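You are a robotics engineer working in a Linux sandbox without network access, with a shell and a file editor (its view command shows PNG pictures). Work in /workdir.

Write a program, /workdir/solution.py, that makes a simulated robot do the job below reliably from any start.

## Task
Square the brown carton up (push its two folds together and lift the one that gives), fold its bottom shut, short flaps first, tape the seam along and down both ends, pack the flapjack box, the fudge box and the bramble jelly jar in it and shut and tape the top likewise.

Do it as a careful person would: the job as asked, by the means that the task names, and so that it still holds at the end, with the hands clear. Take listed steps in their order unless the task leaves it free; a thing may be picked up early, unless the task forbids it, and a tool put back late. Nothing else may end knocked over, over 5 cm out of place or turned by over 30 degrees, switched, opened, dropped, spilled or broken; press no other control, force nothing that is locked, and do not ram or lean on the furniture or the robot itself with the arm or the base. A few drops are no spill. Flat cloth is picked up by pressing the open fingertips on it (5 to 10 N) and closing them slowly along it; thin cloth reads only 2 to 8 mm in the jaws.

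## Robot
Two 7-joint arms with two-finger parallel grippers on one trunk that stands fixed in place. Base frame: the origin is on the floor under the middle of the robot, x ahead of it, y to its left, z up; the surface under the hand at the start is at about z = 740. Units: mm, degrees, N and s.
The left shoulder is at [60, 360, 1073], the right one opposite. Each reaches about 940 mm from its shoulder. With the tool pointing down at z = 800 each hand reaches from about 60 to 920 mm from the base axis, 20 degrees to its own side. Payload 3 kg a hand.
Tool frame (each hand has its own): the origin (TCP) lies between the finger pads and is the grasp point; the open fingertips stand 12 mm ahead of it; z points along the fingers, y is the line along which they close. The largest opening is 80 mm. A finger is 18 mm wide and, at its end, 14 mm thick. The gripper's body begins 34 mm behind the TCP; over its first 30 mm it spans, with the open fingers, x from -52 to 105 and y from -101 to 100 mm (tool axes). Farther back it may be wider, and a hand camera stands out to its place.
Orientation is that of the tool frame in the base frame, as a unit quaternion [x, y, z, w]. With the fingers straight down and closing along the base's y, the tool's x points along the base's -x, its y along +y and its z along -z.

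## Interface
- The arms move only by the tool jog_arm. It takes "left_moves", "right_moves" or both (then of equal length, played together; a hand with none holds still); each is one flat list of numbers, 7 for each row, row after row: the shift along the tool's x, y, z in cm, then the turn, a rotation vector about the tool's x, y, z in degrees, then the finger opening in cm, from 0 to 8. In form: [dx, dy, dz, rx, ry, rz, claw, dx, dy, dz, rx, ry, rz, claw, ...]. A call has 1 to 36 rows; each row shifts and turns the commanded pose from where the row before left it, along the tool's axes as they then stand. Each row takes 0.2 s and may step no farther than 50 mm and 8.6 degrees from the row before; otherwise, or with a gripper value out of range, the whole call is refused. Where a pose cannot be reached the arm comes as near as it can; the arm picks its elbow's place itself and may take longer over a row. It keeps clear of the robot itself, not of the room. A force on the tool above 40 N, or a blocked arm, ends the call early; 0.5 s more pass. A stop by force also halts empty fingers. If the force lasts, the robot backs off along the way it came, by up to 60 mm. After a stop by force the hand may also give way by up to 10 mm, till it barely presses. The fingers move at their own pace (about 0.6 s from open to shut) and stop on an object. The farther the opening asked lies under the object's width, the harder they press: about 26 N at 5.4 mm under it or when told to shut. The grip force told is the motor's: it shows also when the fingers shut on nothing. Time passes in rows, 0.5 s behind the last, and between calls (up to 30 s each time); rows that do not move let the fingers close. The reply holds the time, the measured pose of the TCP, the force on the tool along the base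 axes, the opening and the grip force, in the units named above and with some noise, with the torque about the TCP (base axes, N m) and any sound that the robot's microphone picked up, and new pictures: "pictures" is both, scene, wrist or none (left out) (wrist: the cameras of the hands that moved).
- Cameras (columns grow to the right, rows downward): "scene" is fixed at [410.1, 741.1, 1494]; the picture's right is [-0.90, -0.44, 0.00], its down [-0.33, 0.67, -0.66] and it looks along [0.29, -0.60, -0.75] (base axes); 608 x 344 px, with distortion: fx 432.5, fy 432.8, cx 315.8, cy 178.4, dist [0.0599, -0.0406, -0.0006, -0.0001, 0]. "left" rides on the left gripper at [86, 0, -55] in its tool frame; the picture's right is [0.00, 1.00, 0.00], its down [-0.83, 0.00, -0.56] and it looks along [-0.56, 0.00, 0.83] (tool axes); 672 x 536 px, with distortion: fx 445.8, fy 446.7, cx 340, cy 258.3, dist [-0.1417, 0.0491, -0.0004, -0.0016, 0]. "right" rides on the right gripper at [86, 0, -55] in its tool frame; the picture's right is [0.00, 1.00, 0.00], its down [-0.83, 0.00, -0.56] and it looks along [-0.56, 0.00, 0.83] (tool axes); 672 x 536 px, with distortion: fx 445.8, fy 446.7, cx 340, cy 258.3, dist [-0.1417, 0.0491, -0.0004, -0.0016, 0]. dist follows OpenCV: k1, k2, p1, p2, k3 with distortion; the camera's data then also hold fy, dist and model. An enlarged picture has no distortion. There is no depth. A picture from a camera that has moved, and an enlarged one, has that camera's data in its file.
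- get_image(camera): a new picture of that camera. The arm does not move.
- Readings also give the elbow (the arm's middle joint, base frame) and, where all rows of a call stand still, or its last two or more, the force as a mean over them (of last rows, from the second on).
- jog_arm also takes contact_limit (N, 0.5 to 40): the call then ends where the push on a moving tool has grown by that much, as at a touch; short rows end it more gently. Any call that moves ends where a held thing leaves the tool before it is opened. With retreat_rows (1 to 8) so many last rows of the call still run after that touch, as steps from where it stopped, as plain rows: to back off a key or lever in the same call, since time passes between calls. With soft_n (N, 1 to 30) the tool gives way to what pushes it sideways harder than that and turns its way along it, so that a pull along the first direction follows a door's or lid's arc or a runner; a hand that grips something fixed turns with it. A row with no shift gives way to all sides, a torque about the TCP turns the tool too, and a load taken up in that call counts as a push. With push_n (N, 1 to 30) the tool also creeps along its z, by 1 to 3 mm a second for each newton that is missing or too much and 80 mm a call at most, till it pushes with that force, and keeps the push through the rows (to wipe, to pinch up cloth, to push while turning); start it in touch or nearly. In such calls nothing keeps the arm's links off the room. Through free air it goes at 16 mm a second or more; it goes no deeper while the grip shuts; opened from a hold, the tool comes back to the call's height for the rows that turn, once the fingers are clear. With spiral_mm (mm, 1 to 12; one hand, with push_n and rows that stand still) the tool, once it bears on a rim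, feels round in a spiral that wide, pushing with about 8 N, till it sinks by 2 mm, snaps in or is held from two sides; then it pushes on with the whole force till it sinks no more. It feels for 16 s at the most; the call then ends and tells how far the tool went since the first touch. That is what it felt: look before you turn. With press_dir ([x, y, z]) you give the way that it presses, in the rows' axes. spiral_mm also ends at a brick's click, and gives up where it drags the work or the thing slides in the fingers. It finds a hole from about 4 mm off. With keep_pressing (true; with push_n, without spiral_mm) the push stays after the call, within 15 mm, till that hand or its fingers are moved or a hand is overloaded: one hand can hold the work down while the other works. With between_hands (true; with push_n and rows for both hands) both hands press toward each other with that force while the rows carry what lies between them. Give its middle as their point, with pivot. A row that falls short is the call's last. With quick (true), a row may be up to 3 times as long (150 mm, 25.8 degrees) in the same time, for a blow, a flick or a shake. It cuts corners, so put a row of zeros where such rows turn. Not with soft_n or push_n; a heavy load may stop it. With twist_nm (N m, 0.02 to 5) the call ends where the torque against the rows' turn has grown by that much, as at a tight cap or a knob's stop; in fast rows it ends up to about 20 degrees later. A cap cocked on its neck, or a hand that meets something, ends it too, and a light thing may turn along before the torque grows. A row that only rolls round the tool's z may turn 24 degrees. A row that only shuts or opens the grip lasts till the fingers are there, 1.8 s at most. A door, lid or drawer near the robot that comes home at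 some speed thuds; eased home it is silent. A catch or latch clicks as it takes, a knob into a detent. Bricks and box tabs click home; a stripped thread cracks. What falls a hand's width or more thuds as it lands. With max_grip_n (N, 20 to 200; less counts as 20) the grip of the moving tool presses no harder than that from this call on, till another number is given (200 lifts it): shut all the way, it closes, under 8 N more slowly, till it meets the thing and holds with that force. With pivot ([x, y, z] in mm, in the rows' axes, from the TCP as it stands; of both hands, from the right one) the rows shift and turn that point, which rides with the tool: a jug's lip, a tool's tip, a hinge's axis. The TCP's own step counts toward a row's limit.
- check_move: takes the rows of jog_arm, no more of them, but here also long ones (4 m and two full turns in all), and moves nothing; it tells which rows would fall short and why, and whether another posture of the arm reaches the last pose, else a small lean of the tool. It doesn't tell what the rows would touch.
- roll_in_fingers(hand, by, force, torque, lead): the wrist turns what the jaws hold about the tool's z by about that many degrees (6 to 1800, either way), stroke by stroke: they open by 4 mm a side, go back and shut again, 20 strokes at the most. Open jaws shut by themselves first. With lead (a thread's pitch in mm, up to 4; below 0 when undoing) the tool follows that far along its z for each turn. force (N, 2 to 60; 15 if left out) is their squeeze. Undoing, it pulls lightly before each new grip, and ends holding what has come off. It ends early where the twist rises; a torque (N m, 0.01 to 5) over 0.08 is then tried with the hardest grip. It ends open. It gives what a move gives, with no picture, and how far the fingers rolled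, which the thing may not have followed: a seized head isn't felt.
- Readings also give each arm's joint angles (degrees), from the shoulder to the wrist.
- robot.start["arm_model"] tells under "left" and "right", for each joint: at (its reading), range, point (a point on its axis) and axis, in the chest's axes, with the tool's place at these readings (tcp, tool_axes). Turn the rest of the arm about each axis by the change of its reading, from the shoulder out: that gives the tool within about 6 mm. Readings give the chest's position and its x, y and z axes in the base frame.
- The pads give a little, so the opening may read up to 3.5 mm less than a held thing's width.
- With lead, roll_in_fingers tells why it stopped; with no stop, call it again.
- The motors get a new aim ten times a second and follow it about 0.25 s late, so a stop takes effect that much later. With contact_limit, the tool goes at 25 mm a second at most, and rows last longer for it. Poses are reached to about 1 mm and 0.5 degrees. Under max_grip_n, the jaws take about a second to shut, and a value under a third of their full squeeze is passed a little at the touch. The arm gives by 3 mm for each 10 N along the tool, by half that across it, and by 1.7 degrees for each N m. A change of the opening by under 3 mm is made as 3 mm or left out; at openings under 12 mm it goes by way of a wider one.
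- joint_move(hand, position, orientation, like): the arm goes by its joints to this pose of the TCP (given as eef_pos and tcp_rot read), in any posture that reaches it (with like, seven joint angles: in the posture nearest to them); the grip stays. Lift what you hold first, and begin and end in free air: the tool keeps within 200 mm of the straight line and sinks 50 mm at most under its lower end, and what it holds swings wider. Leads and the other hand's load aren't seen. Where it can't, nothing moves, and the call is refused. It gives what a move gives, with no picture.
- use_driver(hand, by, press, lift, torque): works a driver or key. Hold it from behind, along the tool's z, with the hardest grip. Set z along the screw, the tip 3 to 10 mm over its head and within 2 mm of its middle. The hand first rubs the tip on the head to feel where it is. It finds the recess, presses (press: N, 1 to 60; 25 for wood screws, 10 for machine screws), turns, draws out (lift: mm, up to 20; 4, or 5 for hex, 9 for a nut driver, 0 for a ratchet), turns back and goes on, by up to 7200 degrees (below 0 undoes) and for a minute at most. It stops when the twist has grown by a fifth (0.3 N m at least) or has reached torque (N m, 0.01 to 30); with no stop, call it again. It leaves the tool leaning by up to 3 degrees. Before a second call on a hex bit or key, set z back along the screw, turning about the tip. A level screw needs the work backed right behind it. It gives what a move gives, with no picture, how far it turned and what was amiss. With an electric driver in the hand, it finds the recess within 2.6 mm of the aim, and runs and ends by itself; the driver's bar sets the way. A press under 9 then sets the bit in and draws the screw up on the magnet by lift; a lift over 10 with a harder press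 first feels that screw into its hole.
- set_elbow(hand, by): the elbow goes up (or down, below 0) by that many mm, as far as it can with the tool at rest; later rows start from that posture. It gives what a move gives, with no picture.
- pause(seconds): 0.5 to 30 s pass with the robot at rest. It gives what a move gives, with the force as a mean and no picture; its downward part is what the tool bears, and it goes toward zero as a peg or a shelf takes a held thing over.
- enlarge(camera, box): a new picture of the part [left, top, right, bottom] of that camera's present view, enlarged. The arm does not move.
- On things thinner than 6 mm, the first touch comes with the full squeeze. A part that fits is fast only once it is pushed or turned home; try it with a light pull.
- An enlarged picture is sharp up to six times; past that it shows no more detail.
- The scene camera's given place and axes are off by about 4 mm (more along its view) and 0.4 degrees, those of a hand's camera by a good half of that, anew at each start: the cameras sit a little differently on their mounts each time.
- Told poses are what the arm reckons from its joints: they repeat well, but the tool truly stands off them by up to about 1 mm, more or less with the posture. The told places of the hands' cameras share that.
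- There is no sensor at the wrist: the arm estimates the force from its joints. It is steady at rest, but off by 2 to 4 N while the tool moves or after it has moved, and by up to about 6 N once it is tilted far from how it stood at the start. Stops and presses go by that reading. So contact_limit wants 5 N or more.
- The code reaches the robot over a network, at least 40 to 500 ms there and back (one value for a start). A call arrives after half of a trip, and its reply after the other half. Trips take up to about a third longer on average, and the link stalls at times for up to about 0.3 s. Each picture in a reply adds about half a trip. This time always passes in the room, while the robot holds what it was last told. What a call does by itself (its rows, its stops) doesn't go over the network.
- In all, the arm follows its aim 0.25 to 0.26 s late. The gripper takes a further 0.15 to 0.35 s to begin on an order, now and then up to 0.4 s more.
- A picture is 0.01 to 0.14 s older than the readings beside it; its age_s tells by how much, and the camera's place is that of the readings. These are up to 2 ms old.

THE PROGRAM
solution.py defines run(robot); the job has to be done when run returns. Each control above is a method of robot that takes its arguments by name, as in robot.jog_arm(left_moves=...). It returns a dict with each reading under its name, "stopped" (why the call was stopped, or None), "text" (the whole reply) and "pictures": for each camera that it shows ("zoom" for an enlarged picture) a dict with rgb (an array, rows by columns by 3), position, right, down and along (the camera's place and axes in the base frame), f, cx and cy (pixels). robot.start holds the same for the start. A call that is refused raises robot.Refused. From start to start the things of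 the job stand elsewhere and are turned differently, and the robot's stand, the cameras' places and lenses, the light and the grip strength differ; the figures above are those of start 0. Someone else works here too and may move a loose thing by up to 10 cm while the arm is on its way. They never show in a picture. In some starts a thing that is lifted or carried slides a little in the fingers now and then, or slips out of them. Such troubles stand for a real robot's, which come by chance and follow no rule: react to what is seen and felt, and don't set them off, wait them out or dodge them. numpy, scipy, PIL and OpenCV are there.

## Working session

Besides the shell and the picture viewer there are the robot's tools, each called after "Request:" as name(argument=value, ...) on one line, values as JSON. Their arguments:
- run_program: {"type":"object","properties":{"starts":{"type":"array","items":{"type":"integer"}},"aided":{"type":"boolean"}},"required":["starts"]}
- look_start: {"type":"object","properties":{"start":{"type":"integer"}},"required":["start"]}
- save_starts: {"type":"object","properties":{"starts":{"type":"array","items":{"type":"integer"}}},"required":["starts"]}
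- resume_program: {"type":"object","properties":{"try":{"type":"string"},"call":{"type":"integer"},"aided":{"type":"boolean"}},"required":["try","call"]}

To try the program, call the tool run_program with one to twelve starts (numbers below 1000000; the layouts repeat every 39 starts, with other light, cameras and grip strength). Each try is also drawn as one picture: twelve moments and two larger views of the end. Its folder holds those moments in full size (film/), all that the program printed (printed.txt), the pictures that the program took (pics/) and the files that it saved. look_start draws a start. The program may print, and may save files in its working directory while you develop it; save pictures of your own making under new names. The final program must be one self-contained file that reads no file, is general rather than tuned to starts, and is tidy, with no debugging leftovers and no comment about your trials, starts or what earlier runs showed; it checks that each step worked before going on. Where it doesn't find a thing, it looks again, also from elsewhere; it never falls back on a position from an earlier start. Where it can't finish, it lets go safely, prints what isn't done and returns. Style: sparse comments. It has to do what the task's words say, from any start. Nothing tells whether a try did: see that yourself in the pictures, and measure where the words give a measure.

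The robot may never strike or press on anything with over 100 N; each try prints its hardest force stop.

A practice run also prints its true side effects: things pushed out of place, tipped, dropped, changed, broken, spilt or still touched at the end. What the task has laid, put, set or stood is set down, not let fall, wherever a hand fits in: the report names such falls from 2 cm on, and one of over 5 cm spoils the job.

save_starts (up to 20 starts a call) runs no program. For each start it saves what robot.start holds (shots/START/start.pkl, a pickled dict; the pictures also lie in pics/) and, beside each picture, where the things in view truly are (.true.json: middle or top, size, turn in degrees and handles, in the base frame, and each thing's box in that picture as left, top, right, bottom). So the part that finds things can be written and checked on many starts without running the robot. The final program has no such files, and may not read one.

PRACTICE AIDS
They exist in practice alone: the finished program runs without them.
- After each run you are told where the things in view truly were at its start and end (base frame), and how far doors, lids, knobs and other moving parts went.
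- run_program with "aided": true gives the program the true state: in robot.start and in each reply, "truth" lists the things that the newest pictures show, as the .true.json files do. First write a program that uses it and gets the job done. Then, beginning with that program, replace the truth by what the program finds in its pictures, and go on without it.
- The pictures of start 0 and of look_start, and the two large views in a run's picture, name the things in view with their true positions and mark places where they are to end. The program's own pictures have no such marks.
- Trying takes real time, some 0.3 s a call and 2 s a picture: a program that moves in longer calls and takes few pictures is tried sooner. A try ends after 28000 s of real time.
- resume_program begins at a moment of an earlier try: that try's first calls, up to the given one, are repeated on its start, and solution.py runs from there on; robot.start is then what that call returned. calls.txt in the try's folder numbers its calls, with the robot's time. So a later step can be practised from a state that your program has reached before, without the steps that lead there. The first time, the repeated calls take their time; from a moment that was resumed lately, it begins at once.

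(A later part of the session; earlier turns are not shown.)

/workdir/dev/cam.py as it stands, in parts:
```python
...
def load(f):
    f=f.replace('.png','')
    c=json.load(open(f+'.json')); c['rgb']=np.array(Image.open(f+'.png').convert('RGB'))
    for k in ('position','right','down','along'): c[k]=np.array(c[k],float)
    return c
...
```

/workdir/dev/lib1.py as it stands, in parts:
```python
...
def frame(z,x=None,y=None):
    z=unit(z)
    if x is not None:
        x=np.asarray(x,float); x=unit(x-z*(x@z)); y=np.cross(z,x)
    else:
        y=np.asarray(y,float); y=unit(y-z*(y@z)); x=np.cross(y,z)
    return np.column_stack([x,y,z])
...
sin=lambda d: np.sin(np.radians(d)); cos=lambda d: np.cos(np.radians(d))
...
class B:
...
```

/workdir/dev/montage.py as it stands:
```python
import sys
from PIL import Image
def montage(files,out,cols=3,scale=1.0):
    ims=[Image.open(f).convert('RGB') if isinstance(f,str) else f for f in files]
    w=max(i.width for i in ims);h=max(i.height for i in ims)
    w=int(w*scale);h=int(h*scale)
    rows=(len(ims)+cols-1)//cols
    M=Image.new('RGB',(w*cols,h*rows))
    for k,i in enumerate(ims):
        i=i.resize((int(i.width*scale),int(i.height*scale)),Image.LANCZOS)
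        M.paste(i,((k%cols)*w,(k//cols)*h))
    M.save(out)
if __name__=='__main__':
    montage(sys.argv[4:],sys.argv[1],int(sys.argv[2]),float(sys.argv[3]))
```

```bash
cd /workdir; python3 dev/montage.py tmp/m.png 4 0.6 runs/004_start0/pics/00[34]_zoom.png runs/005_start0/pics/*zoom.png runs/006_start0/pics/*zoom.png
```

```text
(no output)
```

View /workdir/tmp/m.png

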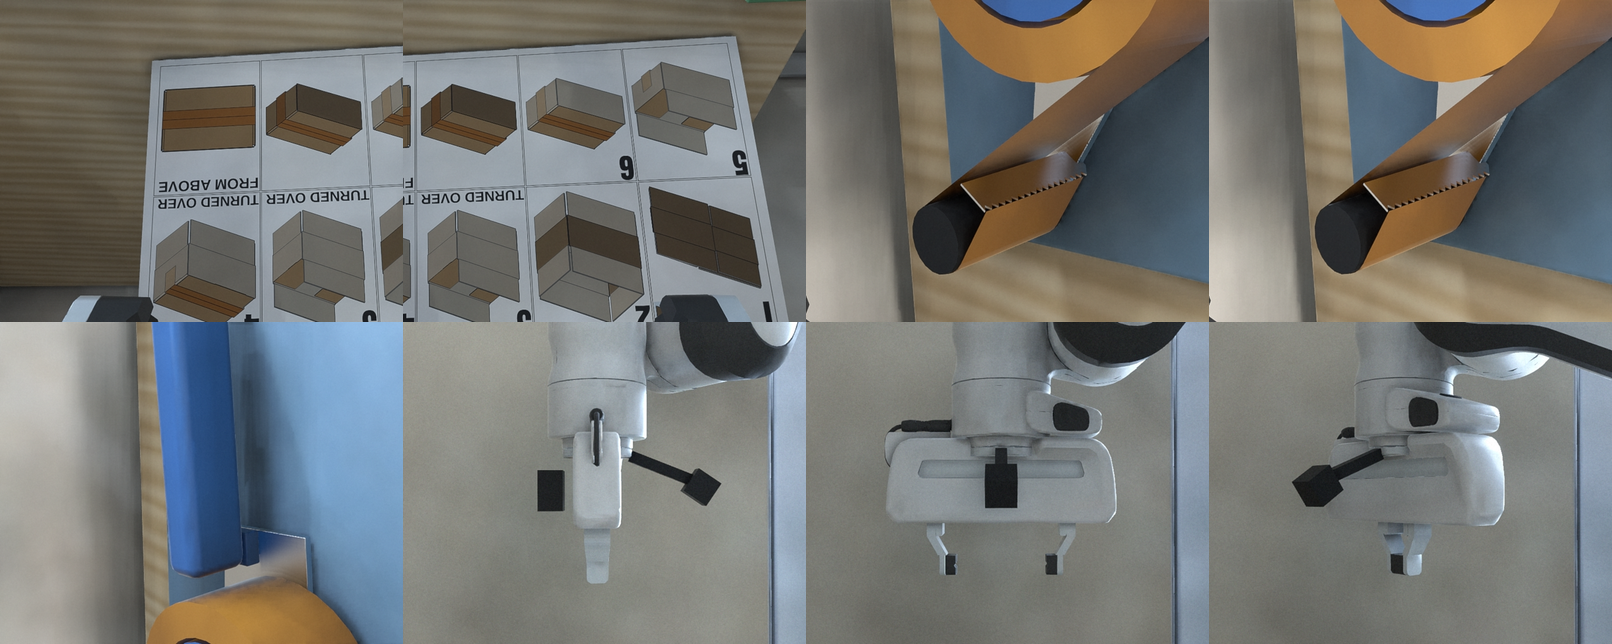

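```bash
cd /workdir; sed -n '/^def run/,$p' runs/015_start4/solution.py; cut -c1-220 runs/015_start4/log.txt; echo; cut -c1-200 runs/016_start4/log.txt; sed -n '/^def run/,$p' runs/016_start4/solution.py
```

```text
def run(robot):
    b=B(robot); b.state(); t=b.T['packing board']; room=Room(t['centre'],t['yaw']+90); b.m['board']=t
    c=V(*b.T['brown carton']['centre']); x=c[0]; yl=c[1]+115; yh=c[1]-115
    tip=lambda R,p,sx: p-R@V(sx*9,0,12)
    RL=frame(-Z,x=Y); RR=frame(-Z,x=-Y)
    setup(b,'right',room,[(V(x,yh-180,920),RR),(V(x,yh-180,766),RR),(V(x,yh,920),RR)])
    setup(b,'left',room,[(V(x,yl+20,920),RL),(V(x,yl+20,770),RL)])
    pl=tip(RL,V(x,yl,754),-1); pr=tip(RR,V(x,yh-159,754),-1)
    b.play(left=[(pl+V(0,8,0),RL,60)],right=[(pr+V(0,-8,0),RR,60)],step=25,quiet=True)
    b.tare()
    arc=lambda a,d: pr+V(0,160*(1-cos(a))+d-3.5*sin(a),160*(sin(a)-sin(2)))
    def stop(a,d):
        al=np.interp(a,[35,86],[0,35]); R=frame(V(0,-sin(al),-cos(al)),x=Y); z=754+18*sin(al)
        y=yl+(3.5*sin(a) if al<1 else min(3.5,3.5/sin(a)-(z-755.5)/np.tan(np.radians(a))))
        return tip(R,V(x,y-d,z),-1),R,60
    for a,d in ((2,10),(8,10),(15,6),(30,3),(45,2),(60,2),(75,2),(86,2),(75,1),(60,1),(45,0),(35,0),(25,0)):
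        b.play(left=[stop(a,d)],right=[(arc(a,d),RR,60)],step=6); b.state(a)
    b.play(left=[(pl+V(0,20,0),RL,60)],right=[(arc(25,-30),RR,60)],step=6); b.state('rel')
    b.rel('left',V(0,60,200)); b.pic()
    c=V(*b.T['brown carton']['centre'])
    R=frame(V(sin(55),0,-cos(55)),x=-Z); p=tip(R,V(c[0]-130+8,c[1]-10,755.5),1)
    setup(b,'left',room,[(p+V(-60,0,150),R),(p+V(-60,0,15),R),(p,R)])
    b.play(left=[(p+V(-60,0,15),R,60),(p+V(0,0,6),R)],step=20); b.tare()
    b.go('left',p+V(0,0,-4),step=3); b.state(); b.pic()
    a0=int(b.T['left wall']['now'])
    Bp=V(c[0],c[1]-115,755.5)
    def push(a,r=150,d=0):
        return tip(RR,Bp+V(0,-r*cos(a)-3.5*sin(a)+d,r*sin(a)-3.5*cos(a)),-1)
    b.go('right',push(a0,d=-30)+V(0,0,-10))
    for a in (45,60,75,90,105,120,135,120,105,90,75):
        b.go('right',push(a),step=6); b.state(a)
    b.pic(); b.save()
     C [623, 123, 754] -90.0 0 bw=178 lw=2
1 setup right [ 30.9  19.2 -12.8 117.2   6.   44.2 -75.6] [41.8 56.2 36.4] -> [ 28.4  18.9 -10.3 117.4   4.8  44.  -74.9] [ 0.1 -0.3  0. ] 
2 setup left [ -8.3  16.5  18.9 121.9  -7.8  42.7 -74.4] [76.  51.5 36. ] -> [ -7.1  16.5  17.7 121.7  -7.2  43.  -74.8] [ 0.1 -0.4 -0.5] 
5  l p(624,247,767) e(0,10,1) F(0,21,1) w60 | r p(624,-160,766) e(1,-10,0) F(-4,-20,3) w60      2 C [624, 124, 754] -90.0 0 bw=178 lw=2
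6  l p(624,247,767) e(1,9,1) F(0,21,1) w60 | r p(624,-158,782) e(1,-10,-1) F(-2,-20,1) w60      8 C [624, 124, 754] -90.0 0 bw=172 lw=7
7  l p(624,247,766) e(1,5,0) F(0,12,0) w60 | r p(624,-155,801) e(1,-6,0) F(-3,-12,-1) w60      15 C [624, 124, 754] -90.0 0 bw=164 lw=15
8  l p(623,248,766) e(0,2,0) F(1,6,0) w60 | r p(624,-140,841) e(0,-2,0) F(-2,-8,0) w60      30 C [624, 124, 754] -90.0 0 bw=149 lw=30
9  l p(623,250,766) e(0,1,-1) F(0,3,-2) w60 | r p(623,-115,874) e(0,-1,0) F(-2,-3,-1) w60      45 C [624, 125, 755] -90.0 0 bw=134 lw=45
10  l p(623,251,768) e(0,1,0) F(0,2,-2) w60 | r p(623,-82,900) e(0,-1,1) F(-2,-6,2) w60      60 C [624, 123, 756] -90.0 1 bw=117 lw=62
11  l p(623,251,769) e(0,0,0) F(0,1,-2) w60 | r p(623,-42,914) e(0,0,0) F(-1,-2,0) w60      75 C [623, 122, 759] -90.0 2 bw=101 lw=78
12  l p(623,253,770) e(0,0,1) F(1,1,0) w60 | r p(623,-12,920) e(0,1,0) F(-2,-3,1) w60      86 C [623, 121, 755] -90.0 0 bw=92 lw=87
13  l p(623,253,770) e(0,1,1) F(0,1,-1) w60 | r p(623,-43,915) e(0,0,0) F(-1,0,1) w60      75 C [623, 122, 755] -90.0 1 bw=104 lw=75
14  l p(623,252,769) e(0,1,1) F(1,2,-1) w60 | r p(623,-82,899) e(0,0,0) F(-1,1,0) w60      60 C [623, 123, 755] -90.0 0 bw=119 lw=60
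15  l p(624,252,768) e(0,0,1) F(0,0,-1) w60 | r p(623,-116,873) e(0,0,-1) F(-2,2,1) w60      45 C [623, 125, 754] -90.0 0 bw=135 lw=44
16  l p(623,249,767) e(0,0,1) F(0,2,-2) w60 | r p(622,-133,852) e(0,0,0) F(-2,-1,0) w60      35 C [623, 124, 754] -90.0 0 bw=145 lw=35
17  l p(623,248,766) e(0,0,0) F(0,0,0) w60 | r p(622,-146,828) e(-1,0,0) F(-2,-1,0) w60      25 C [623, 124, 754] -90.0 0 bw=153 lw=26
18  l p(622,266,766) e(0,-1,0) F(0,-1,-1) w60 | r p(623,-176,828) e(0,0,-1) F(-2,2,-1) w60      rel C [623, 124, 754] -90.0 0 bw=153 lw=26
19  l p(622,327,966) e(0,0,0) F(0,0,-1) w60  
21 setup left [ -45.3  -27.4   84.8  149.9 -124.4   13.7 -189.7] [34.6 19.3 27. ] -> [ -45.5  -28.    85.1  149.7 -124.5   13.2 -189.2] [ 0.1 -0.5  0.1] 
22  l p(497,113,776) e(0,-1,0) F(2,1,0) w60  
24  l p(497,114,769) e(1,0,4) F(-1,-1,10) w60       C [623, 124, 754] -90.0 0 bw=153 lw=26
26  r p(623,-166,819) e(0,0,-1) F(-1,-2,1) w60  
27  r p(624,-112,872) e(1,-3,1) F(2,-5,4) w60      45 C [621, 134, 754] -89.0 0 bw=139 lw=40
28  r p(624,-81,898) e(1,-3,2) F(0,-6,5) w60      60 C [621, 136, 754] -89.0 0 bw=125 lw=54
29  r p(624,-44,917) e(1,-2,5) F(-3,-8,12) w60      75 C [621, 137, 754] -88.0 0 bw=110 lw=69
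30  r p(623,-4,927) e(0,0,9) F(-3,-5,14) w60      90 C [621, 137, 754] -88.0 0 bw=95 lw=84
31  r p(622,39,926) e(-1,3,12) F(-7,-1,19) w60      105 C [621, 137, 754] -88.0 0 bw=80 lw=99
32  r p(621,79,914) e(-2,7,15) F(-6,8,22) w60      120 C [621, 137, 754] -88.0 0 bw=65 lw=114
33  r p(623,106,883) e(0,3,7) F(-1,1,11) w60      135 C [625, 120, 754] -91.0 0 bw=45 lw=135
34  r p(623,72,899) e(0,0,0) F(1,0,0) w60      120 C [625, 120, 754] -91.0 0 bw=58 lw=121
35  r p(623,36,913) e(0,0,0) F(1,1,0) w60      105 C [625, 120, 754] -91.0 0 bw=73 lw=106
36  r p(623,-4,917) e(0,0,0) F(0,-1,-1) w60      90 C [625, 120, 754] -91.0 0 bw=88 lw=91
37  r p(623,-43,911) e(0,0,0) F(0,-2,1) w60      75 C [625, 120, 754] -91.0 0 bw=102 lw=77


35 74.0 (-2,0,1)
wait 5 74.0
wait 20 74.0
135 135.0 (1,-2,3)
35 79.9 (-2,2,1)
135 135.0 (1,-2,1)
35 93.1 (-2,0,3)
wait 5 93.1
wait 20 93.1
49  r p(630,107,866) e(5,-6,22) F(-1,-2,4) w60 stopped in row 23 (right hand): the force on the tool passed its limit at 43 N (the readings are from after the stop); the commanded pose is now the meas
148 135.0 (-1,-2,4)
35 93.2 (0,0,3)
def run(robot):
    b=B(robot,('015_start4',38))
    tip=lambda R,p,sx: p-R@V(sx*9,0,12); RR=frame(-Z,x=-Y)
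    c=V(*b.T['brown carton']['centre']); Bp=V(c[0],c[1]-115,755.5)
    def push(a,r=150,d=0):
        return tip(RR,Bp+V(0,-r*cos(a)-3.5*sin(a)+d,r*sin(a)-3.5*cos(a)),-1)
    def sweep(a0,a1):
        b.play(right=[(push(a,140),RR) for a in np.linspace(a0,a1,int(abs(a1-a0)/5)+1)],step=15,quiet=True)
        log(a1,b.T['left wall']['now'],ii(b.F('right')))
    sweep(75,35)
    for t in (5,20): b.call('pause',seconds=t); log('wait',t,b.T['left wall']['now'])
    sweep(35,135); sweep(135,35)
    sweep(35,135); b.call('pause',seconds=30); sweep(135,35)
    for t in (5,20): b.call('pause',seconds=t); log('wait',t,b.T['left wall']['now'])
    sweep(35,148); sweep(148,35)
    b.pic(); b.save()
```

```bash
cd /workdir
python3 - <<'E'
import json,glob,numpy as np
for s in range(39):
    T={}
    for f in glob.glob(f'shots/{s}/pics/*.true.json'):
        for t in json.load(open(f))['things']: T[t['name']]=t
    b=T.get('packing board'); c=T.get('brown carton')
    if not b: print(s,'no board', c and (c['centre'],c['yaw'])); continue
    a=np.radians(b['yaw']+90); R=np.array([[np.cos(a),-np.sin(a)],[np.sin(a),np.cos(a)]])
    L=lambda t:(np.array(t['centre'][:2])-b['centre'][:2])@R
    out=f"{s} B{int(b['centre'][0])},{int(b['centre'][1])},{int(b['yaw'])} "
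    for n,k in (('brown carton','C'),('flapjack box','F'),('fudge box','f'),('bramble jelly jar','J'),('blue tape gun','G')):
        t=T.get(n) or next((v for kk,v in T.items() if n[-8:] in kk and k=='G'),None)
        if t: p=L(t); out+=f"{k}({p[0]:.0f},{p[1]:.0f},{(t['yaw']-b['yaw']-90+90)%180-90:.0f}{'t%d'%t['tilt'] if t['tilt'] else ''}) "
    print(out)
E
```

```text
0 B576,16,-89 C(1,100,-90) F(117,387,1) f(-106,370,-13) J(-95,276,56) G(3,-303,5) 
1 B621,8,-90 C(-1,100,-90) F(-1,360,-49) f(-108,346,74) J(134,341,-71) G(6,-303,5) 
2 no board ([697.0, 123.0, 754.0], -83.0)
3 no board ([735.0, 156.0, 754.0], -90.0)
4 B623,23,-90 C(0,100,-90) F(-42,389,8) f(71,331,87) J(141,371,77) 
5 B625,21,-91 C(0,100,-90) F(66,418,0t19) f(-126,389,15) J(28,271,-60) 
6 B632,17,-91 C(1,151,82) F(26,364,-32) f(-116,359,-20) J(136,374,28) G(4,-302,5) 
7 B570,-7,-90 C(-42,73,-85) F(-30,329,-89) f(-138,348,-28) J(83,461,2t91) G(4,-303,5) 
8 B723,78,-89 C(1,100,-90) F(7,359,1) f(-116,326,42) J(93,264,20) G(1,-303,5) 
9 B682,26,-90 C(0,100,-90) F(23,407,-22t15) f(-104,406,-69t14) J(45,280,35) G(3,-303,5) 
10 B722,46,-90 C(0,100,-90) F(-10,354,-74) f(-133,275,-49) J(91,260,58) G(2,-303,5) 
11 B622,2,-90 C(0,100,-90) F(-89,373,-2) f(-96,271,31) J(64,317,3) G(4,-303,5) 
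12 B577,44,-90 C(18,61,-87) F(120,279,-5) f(-134,391,-13) J(144,380,-78) G(3,-303,5) 
13 B679,51,-90 C(0,100,-90) F(-70,382,30) f(-118,265,-77) J(130,353,-74) G(6,-303,5) 
14 B518,-435,-135 C(0,100,-90) F(20,358,-84) f(-146,301,-72) J(143,327,33) G(2,-303,5) 
15 B629,39,-90 C(1,100,-90) F(-19,351,67) f(-129,267,67) J(91,389,38) G(2,-303,5) 
16 B731,2,-90 C(-1,100,-90) F(7,377,-61) f(-116,341,73) J(66,260,-31) G(5,-303,5) 
17 B730,19,-90 C(1,100,-90) F(-9,343,22) f(-126,283,-59) J(109,334,59) G(3,-303,5) 
18 B630,14,-90 C(0,100,-90) F(-14,285,-62) f(-110,416,-34t12) J(24,459,3t91) 
19 B635,45,-90 C(0,100,-90) F(5,316,70) f(-107,373,76) J(107,369,-78) G(5,-303,5) 
20 B731,21,-89 C(-0,100,-90) F(-11,386,-35) f(-128,343,-64) J(75,269,-89) G(4,-303,5) 
21 B547,-419,-135 C(1,100,-90) F(-48,417,-1t19) f(-120,294,-26) J(86,247,-5) G(2,-303,5) 
22 B526,-431,-135 C(1,100,-90) F(-6,330,-23) f(-137,300,20) J(136,269,66) G(4,-303,5) 
23 B536,-429,-135 C(0,100,-90) F(-5,320,85) f(-148,307,-35) J(71,327,-20) G(3,-303,5) 
24 B638,2,-90 C(27,94,80) F(109,285,-7) f(-104,342,-84) J(105,382,-20) G(2,-303,5) 
25 B570,3,-90 C(0,100,-90) F(25,376,-7) f(-97,349,26) J(102,259,1) G(3,-303,5) 
26 B632,-2,-89 C(1,100,-90) F(40,386,1) f(-124,388,48) J(11,305,-66) G(3,-303,5) 
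27 B730,13,-89 C(1,100,-90) F(15,390,61) f(-81,362,85) J(124,387,-49) G(4,-303,5) 
28 B572,49,-90 C(-1,100,-90) F(-7,364,34) f(-141,296,-49) J(7,255,-78) G(5,-303,5) 
29 B634,25,-91 C(0,100,-90) F(59,415,-20t13) f(-108,411,-19t16) J(5,260,-56) G(5,-303,5) 
30 B632,26,-90 C(0,100,-90) F(10,361,-34) f(-148,270,45) J(141,300,-55) G(4,-303,5) 
31 B535,-428,-135 C(1,100,-90) F(17,383,-70) f(-84,342,70) J(136,334,-49) G(3,-303,5) 
32 B723,16,-90 C(1,100,-90) F(-4,320,85) f(-100,341,-40) J(98,257,-80) G(3,-303,5) 
33 B632,21,-91 C(-1,100,-90) F(54,418,18t13) f(-157,319,-4) J(36,261,-39) 
34 B629,34,-89 C(-12,75,-81) F(11,328,-83) f(94,414,-69t14) J(119,291,88) G(6,-302,5) 
35 B676,60,-89 C(-0,100,-90) F(12,303,-73) f(-148,389,70) J(127,258,-69) G(3,-303,5) 
36 B626,3,-89 C(-0,100,-90) F(-5,320,85) f(-94,296,4) J(72,381,-77) G(4,-303,5) 
37 B676,-14,-90 C(0,100,-90) F(73,378,-79) f(-127,387,62) J(139,255,-46) G(5,-303,5) 
38 B540,-410,-135 C(1,100,-90) F(51,373,-28) f(-112,267,16) J(110,243,-3) 
```

```bash
mkdir -p /workdir/src && cd /workdir && cat > src/10_geom.py <<'E'
"""Square a carton up, shut and tape its bottom, pack three goods, shut and tape its top."""
import itertools

import cv2
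import numpy as np
from scipy.optimize import least_squares
from scipy.spatial.transform import Rotation

X, Y, Z = np.eye(3)
HANDS = ('left', 'right')
SIDE = {'left': 1, 'right': -1}
OTHER = {'left': 'right', 'right': 'left'}
inv = np.linalg.inv


class Trouble(Exception):
    pass


# Geometry. A pose is a 4 x 4 matrix; lengths are in mm, angles in degrees.

def vec(*a):
    return np.array(a, float)


def sin(a):
    return np.sin(np.radians(a))


def cos(a):
    return np.cos(np.radians(a))


def unit(v):
    return np.asarray(v, float) / np.linalg.norm(v)


def wrap(a, period=360):
    return (a + period / 2) % period - period / 2


def pose(p=(0, 0, 0), R=np.eye(3)):
    T = np.eye(4)
    T[:3, :3], T[:3, 3] = R, p
    return T


def shift(*p):
    return pose(np.hstack(p))


def turn(axis, angle):
    return pose(R=Rotation.from_rotvec(unit(axis) * np.radians(angle)).as_matrix())


def facing(z, x):
    z = unit(z)
    x = unit(x - z * (z @ x))
    return pose(R=np.column_stack([x, np.cross(z, x), z]))


def planar(x, y, yaw, z=0):
    return shift(x, y, z) @ turn(Z, yaw)


def yaw_of(T):
    return np.degrees(np.arctan2(T[1, 0], T[0, 0]))


def apply(T, P):
    return np.asarray(P, float) @ T[:3, :3].T + T[:3, 3]


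def rotvec(A, B):
    return Rotation.from_matrix(A[:3, :3].T @ B[:3, :3]).as_rotvec()


def blend(A, B, t):
    return pose(A[:3, 3] + t * (B[:3, 3] - A[:3, 3]),
                A[:3, :3] @ Rotation.from_rotvec(t * rotvec(A, B)).as_matrix())


def raised(T, z):
    T = T.copy()
    T[2, 3] = z
    return T


def corners(lo, hi):
    return np.array(list(itertools.product(*zip(lo, hi))), float)


def dense(paths, step, swing):
    """Cuts paths of equal length into steps together; also gives each step's leg."""
    out, legs = {h: [p[0]] for h, p in paths.items()}, [0]
    for k in range(1, len(next(iter(paths.values())))):
        n = max(max(np.linalg.norm(p[k][:3, 3] - p[k - 1][:3, 3]) / step,
                    np.degrees(np.linalg.norm(rotvec(p[k - 1], p[k]))) / swing) for p in paths.values())
        n = max(1, int(np.ceil(n)))
        legs += [k] * n
        for h, p in paths.items():
            out[h] += [blend(p[k - 1], p[k], i / n) for i in range(1, n + 1)]
    return out, legs


class Box:
    def __init__(self, T, lo, hi):
        self.back, self.lo, self.hi = inv(T), vec(*lo), vec(*hi)

    def distance(self, P):
        P = apply(self.back, P)
        d = np.maximum(self.lo - P, P - self.hi)
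        return np.linalg.norm(np.maximum(d, 0), axis=-1) + np.minimum(d.max(-1), 0)

E
cat > src/20_arm.py <<'E'

# The arms: kinematics, and the choice of a posture that keeps the links off the room.

LINKS = [(0, 0, 0), (0, 0, -90), (0, 316, 90), (82.5, 0, 90), (-82.5, 384, -90), (0, 0, 90), (88, 0, 90)]
SIGNS = {'left': vec(-1, 1, -1, -1, -1, -1, -1), 'right': vec(1, 1, 1, -1, 1, -1, 1)}
ZERO = vec(0, 0, 0, 0, 0, 180, 0)
LOWEST, HIGHEST = vec(-164, -99, -164, 6, -164, -33, -209), vec(164, 99, 164, 174, 164, 179, 119)
FLANGE = 207
# Balls round the links: link, centre, radius.
BALLS = np.array([
    (1, 0, -120, 0, 62), (1, 0, -170, 0, 62), (2, 0, 0, -100, 62), (2, 0, 0, -55, 57), (2, 82, 60, 0, 56),
    (2, 82, 20, 0, 56), (3, 0, 0, 20, 56), (3, 0, 0, 60, 56), (3, -82, 95, 0, 58), (3, -82, 55, 0, 56),
    (4, 0, 0, -220, 56), (4, 0, 50, -180, 46), (4, 0, 80, -130, 36), (4, 0, 85, -70, 40), (4, 0, 82, 0, 52),
    (4, 0, 30, 0, 52), (5, 0, 0, 9, 52), (5, 88, 35, 0, 48), (5, 88, -15, 0, 48), (5, 45, 0, 0, 50)], float)
SEEDS = np.array([(a, b, c, 100, e, 70, -45) for a in (-70, -35, 0, 35, 70, 100) for b in (-25, 25, 60)
                  for c in range(-90, 91, 30) for e in (0, 80, -80)], float)


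class Arm:
    def __init__(self, hand, shoulder):
        self.sign, self.shoulder = SIGNS[hand], shoulder

    def frames(self, Q):
        Q = np.radians(np.atleast_2d(Q) * self.sign + ZERO)
        T, out = shift(self.shoulder), np.zeros((len(Q), 7, 4, 4))
        for j, (a, d, twist) in enumerate(LINKS):
            M = np.tile(np.eye(4), (len(Q), 1, 1))
            M[:, 0, 0] = M[:, 1, 1] = np.cos(Q[:, j])
            M[:, 1, 0] = np.sin(Q[:, j])
            M[:, 0, 1] = -M[:, 1, 0]
            T = out[:, j] = T @ (turn(X, twist) @ shift(a, 0, d)) @ M
        return out

    def solve(self, Q, goal, rounds=3):
        """Least joint motion from each posture to the goal, as the robot does it in a jog."""
        Q = np.array(np.atleast_2d(Q), float)
        for k in range(rounds + 1):
            T = self.frames(Q)
            tcp = T[:, 6, :3, 3] + FLANGE * T[:, 6, :3, 2]
            R = T[:, 6, :3, :3] * [-1, -1, 1]
            e = np.c_[(goal[:3, 3] - tcp) / 1000, Rotation.from_matrix(goal[:3, :3] @ R.transpose(0, 2, 1)).as_rotvec()]
            if k == rounds:
                return Q, 1000 * np.linalg.norm(e[:, :3], axis=1) + np.degrees(np.linalg.norm(e[:, 3:], axis=1))
            axes = T[:, :, :3, 2] * self.sign[:, None]
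            Jt = np.concatenate([np.cross(axes, tcp[:, None] - T[:, :, :3, 3]) / 1000, axes], 2)
            d = (Jt @ np.linalg.solve(Jt.transpose(0, 2, 1) @ Jt + 2e-5 * np.eye(6), e[..., None]))[..., 0]
            Q += np.degrees(d * np.minimum(1, .35 / (np.abs(d).max(1, keepdims=True) + 1e-9)))

    def balls(self, Q):
        T = self.frames(Q)[:, BALLS[:, 0].astype(int)]
        return np.einsum('nkij,kj->nki', T[:, :, :3, :3], BALLS[:, 1:4]) + T[:, :, :3, 3]

    def postures(self, goal):
        Q, miss = self.solve(SEEDS, goal, 22)
        middle = (LOWEST + HIGHEST) / 2
        Q = wrap(Q - middle) + middle
        Q = Q[(miss < .5) & (slack(Q) > 2)]
        return Q[np.unique(np.round(Q / 12), axis=0, return_index=True)[1]]

    def clearance(self, Q, boxes):
        P = self.balls(Q)
        return (np.min([b.distance(P) for b in boxes], 0) - BALLS[:, 4]).min(1)

    def rate(self, Q, path, boxes):
        """How well the path is followed from each posture: 1 is at ease, under 0 fails."""
        worst = np.ones(len(Q))
        for T in dense({0: path}, 40, 10)[0][0]:
            after, miss = self.solve(Q, T)
            worst = np.min([worst, self.clearance(after, boxes) / 40, slack(after) / 20, (after[:, 3] - 22) / 15,
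                            (40 - np.abs(after - Q).max(1)) / 15, np.where(miss > 1, -miss, 1)], 0)
            Q = after
        return worst


def slack(Q):
    return np.minimum(Q - LOWEST, HIGHEST - Q).min(-1)

E
cat > src/30_bot.py <<'E'

class Bot:
    """The robot's controls in terms of poses in the base frame."""

    def __init__(self, robot):
        self.robot, self.now = robot, robot.start
        self.arm = {h: Arm(h, vec(60, 360 * SIDE[h], 1073)) for h in HANDS}
        self.aim = {h: self.measured(h) for h in HANDS}
        self.opening = {h: self.width(h) for h in HANDS}
        self.bias = {h: np.zeros(3) for h in HANDS}

    def call(self, name, **args):
        reply = getattr(self.robot, name)(**args)
        if 'left_eef_pos' in reply:
            self.now = reply
        return reply

    def measured(self, h):
        return pose(self.now[h + '_eef_pos'], Rotation.from_quat(self.now[h + '_tcp_rot']).as_matrix())

    def width(self, h):
        return self.now[h + '_gripper_width']

    def joints(self, h):
        return vec(*self.now[h + '_joint angles'])

    def force(self, h):
        return vec(*self.now[h + '_contact_force']) - self.bias[h]

    def wait(self, seconds):
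        self.call('pause', seconds=float(seconds))

    def tare(self):
        self.bias = {h: vec(*self.now[h + '_contact_force']) for h in HANDS}

    def move(self, paths, grip=None, step=45, swing=8, **options):
        """Plays the paths together. False if a touch that was asked for ended it early."""
        self.opening.update(grip or {})
        count = max(len(p) for p in paths.values())
        paths = {h: [self.aim[h]] + list(p) + [p[-1]] * (count - len(p)) for h, p in paths.items()}
        poses, legs = dense(paths, step, swing)
        for first in range(0, len(legs) - 1, 36):
            last = min(first + 36, len(legs) - 1)
            rows = {h + '_moves': [float(v) for A, B in zip(p[first:last], p[first + 1:last + 1])
                                   for v in (*apply(inv(A), B[:3, 3]) / 10, *np.degrees(rotvec(A, B)),
                                             min(8, self.opening[h] / 10))] for h, p in poses.items()}
            reply = self.call('jog_arm', **rows, **options)
            short = any('out of reach' in key for key in reply)
            for h, p in poses.items():
                self.aim[h] = self.measured(h) if reply['stopped'] or short else p[last]
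            if short:
                raise Trouble('a hand did not reach its place')
            if reply['stopped']:
                if 'as much as was asked' in reply['stopped']:
                    return False
                raise Trouble('a move was stopped: ' + reply['stopped'])
        return True

    def go(self, h, *path, grip=None, **options):
        return self.move({h: path}, None if grip is None else {h: grip}, **options)

    def ready(self, paths, boxes, grip=None):
        """Brings each hand to the start of its path, in a posture that lasts for the whole path."""
        jogs = {}
        for h, path in paths.items():
            arm, here = self.arm[h], self.joints(h)
            as_is = arm.rate(here[None], [self.aim[h]] + list(path), boxes)[0]
            if as_is < .6:
                Q = arm.postures(path[0])
                score = arm.rate(Q, path, boxes) if len(Q) else np.zeros(0)
                for t in np.linspace(.1, .9, 9) if len(Q) else ():
                    score = np.minimum(score, arm.clearance(here + t * (Q - here), boxes) / 15)
                order = np.argsort(np.linalg.norm(Q - here, axis=1) / 500 - score)
                self.note('ready', h, round(as_is, 2), [(Q[i].round(), round(score[i], 2)) for i in order[:1]])
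                if any(self.swing_to(h, path[0], Q[i]) for i in order[:4] if score[i] > max(as_is + .1, 0)):
                    continue
                if as_is <= 0:
                    raise Trouble('the %s arm has no posture for its next move' % h)
            jogs[h] = path[:1]
        if jogs:
            self.move(jogs, grip)
        self.opening.update(grip or {})

    def swing_to(self, h, T, joints):
        try:
            reply = self.call('joint_move', hand=h, position=T[:3, 3].tolist(), like=joints.tolist(),
                              orientation=Rotation.from_matrix(T[:3, :3]).as_quat().tolist())
        except self.robot.Refused:
            return False
        self.aim[h] = self.measured(h) if reply['stopped'] else T
        if reply['stopped']:
            raise Trouble('a move was stopped: ' + reply['stopped'])
        return True

    def note(self, *a):
        pass

E
python3 - <<'E'
import pickle,numpy as np
for s in (0,4,14,16,30):
    d=pickle.load(open(f'shots/{s}/start.pkl','rb'))
    print(s,d['chest position'],d['chest axes'],d['arm_model']['left'][list(d['arm_model']['left'])[0]] if isinstance(d['arm_model']['left'],dict) else d['arm_model']['left'][0], d['left_eef_pos'],d['right_eef_pos'])
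E
```

```text
0 [-0.0, -0.1, 1072.9] [[1.0, -0.0004, 0.0], [0.0004, 1.0, 0.0], [0.0, 0.0, 1.0]] [2.22, -31.4, -0.09, 153.49, -0.02, 57.98, 2.06] [422.5, 346.3, 1044.3] [484.0, 12.0, 1053.1]
4 [-0.4, -0.3, 1072.8] [[1.0, -0.0004, 0.0], [0.0004, 1.0, 0.0], [0.0, 0.0, 1.0]] [-11.81, -15.25, 1.46, 139.58, 0.44, 55.65, -10.68] [501.1, 439.7, 1044.1] [543.5, 16.3, 1104.3]
14 [0.0, -0.0, 1072.9] [[1.0, 0.0, 0.0], [0.0, 1.0, 0.0], [0.0, 0.0, 1.0]] [30.06, 18.52, 8.09, 96.96, -2.82, 64.73, 38.94] [576.5, -31.4, 1050.1] [444.8, -468.1, 1047.7]
16 [-0.1, 0.1, 1072.8] [[1.0, -0.0004, 0.0], [0.0004, 1.0, 0.0], [0.0, 0.0, 1.0]] [1.57, -27.08, -0.98, 152.49, -0.53, 54.58, 0.99] [438.5, 356.1, 1029.8] [655.0, -126.1, 1046.5]
30 [0.0, -0.0, 1073.0] [[1.0, 0.0, 0.0], [0.0, 1.0, 0.0], [0.0, 0.0, 1.0]] [-17.71, -29.58, 2.53, 145.04, 1.35, 64.47, -16.0] [433.0, 459.5, 1090.8] [620.6, -15.1, 1022.8]
```

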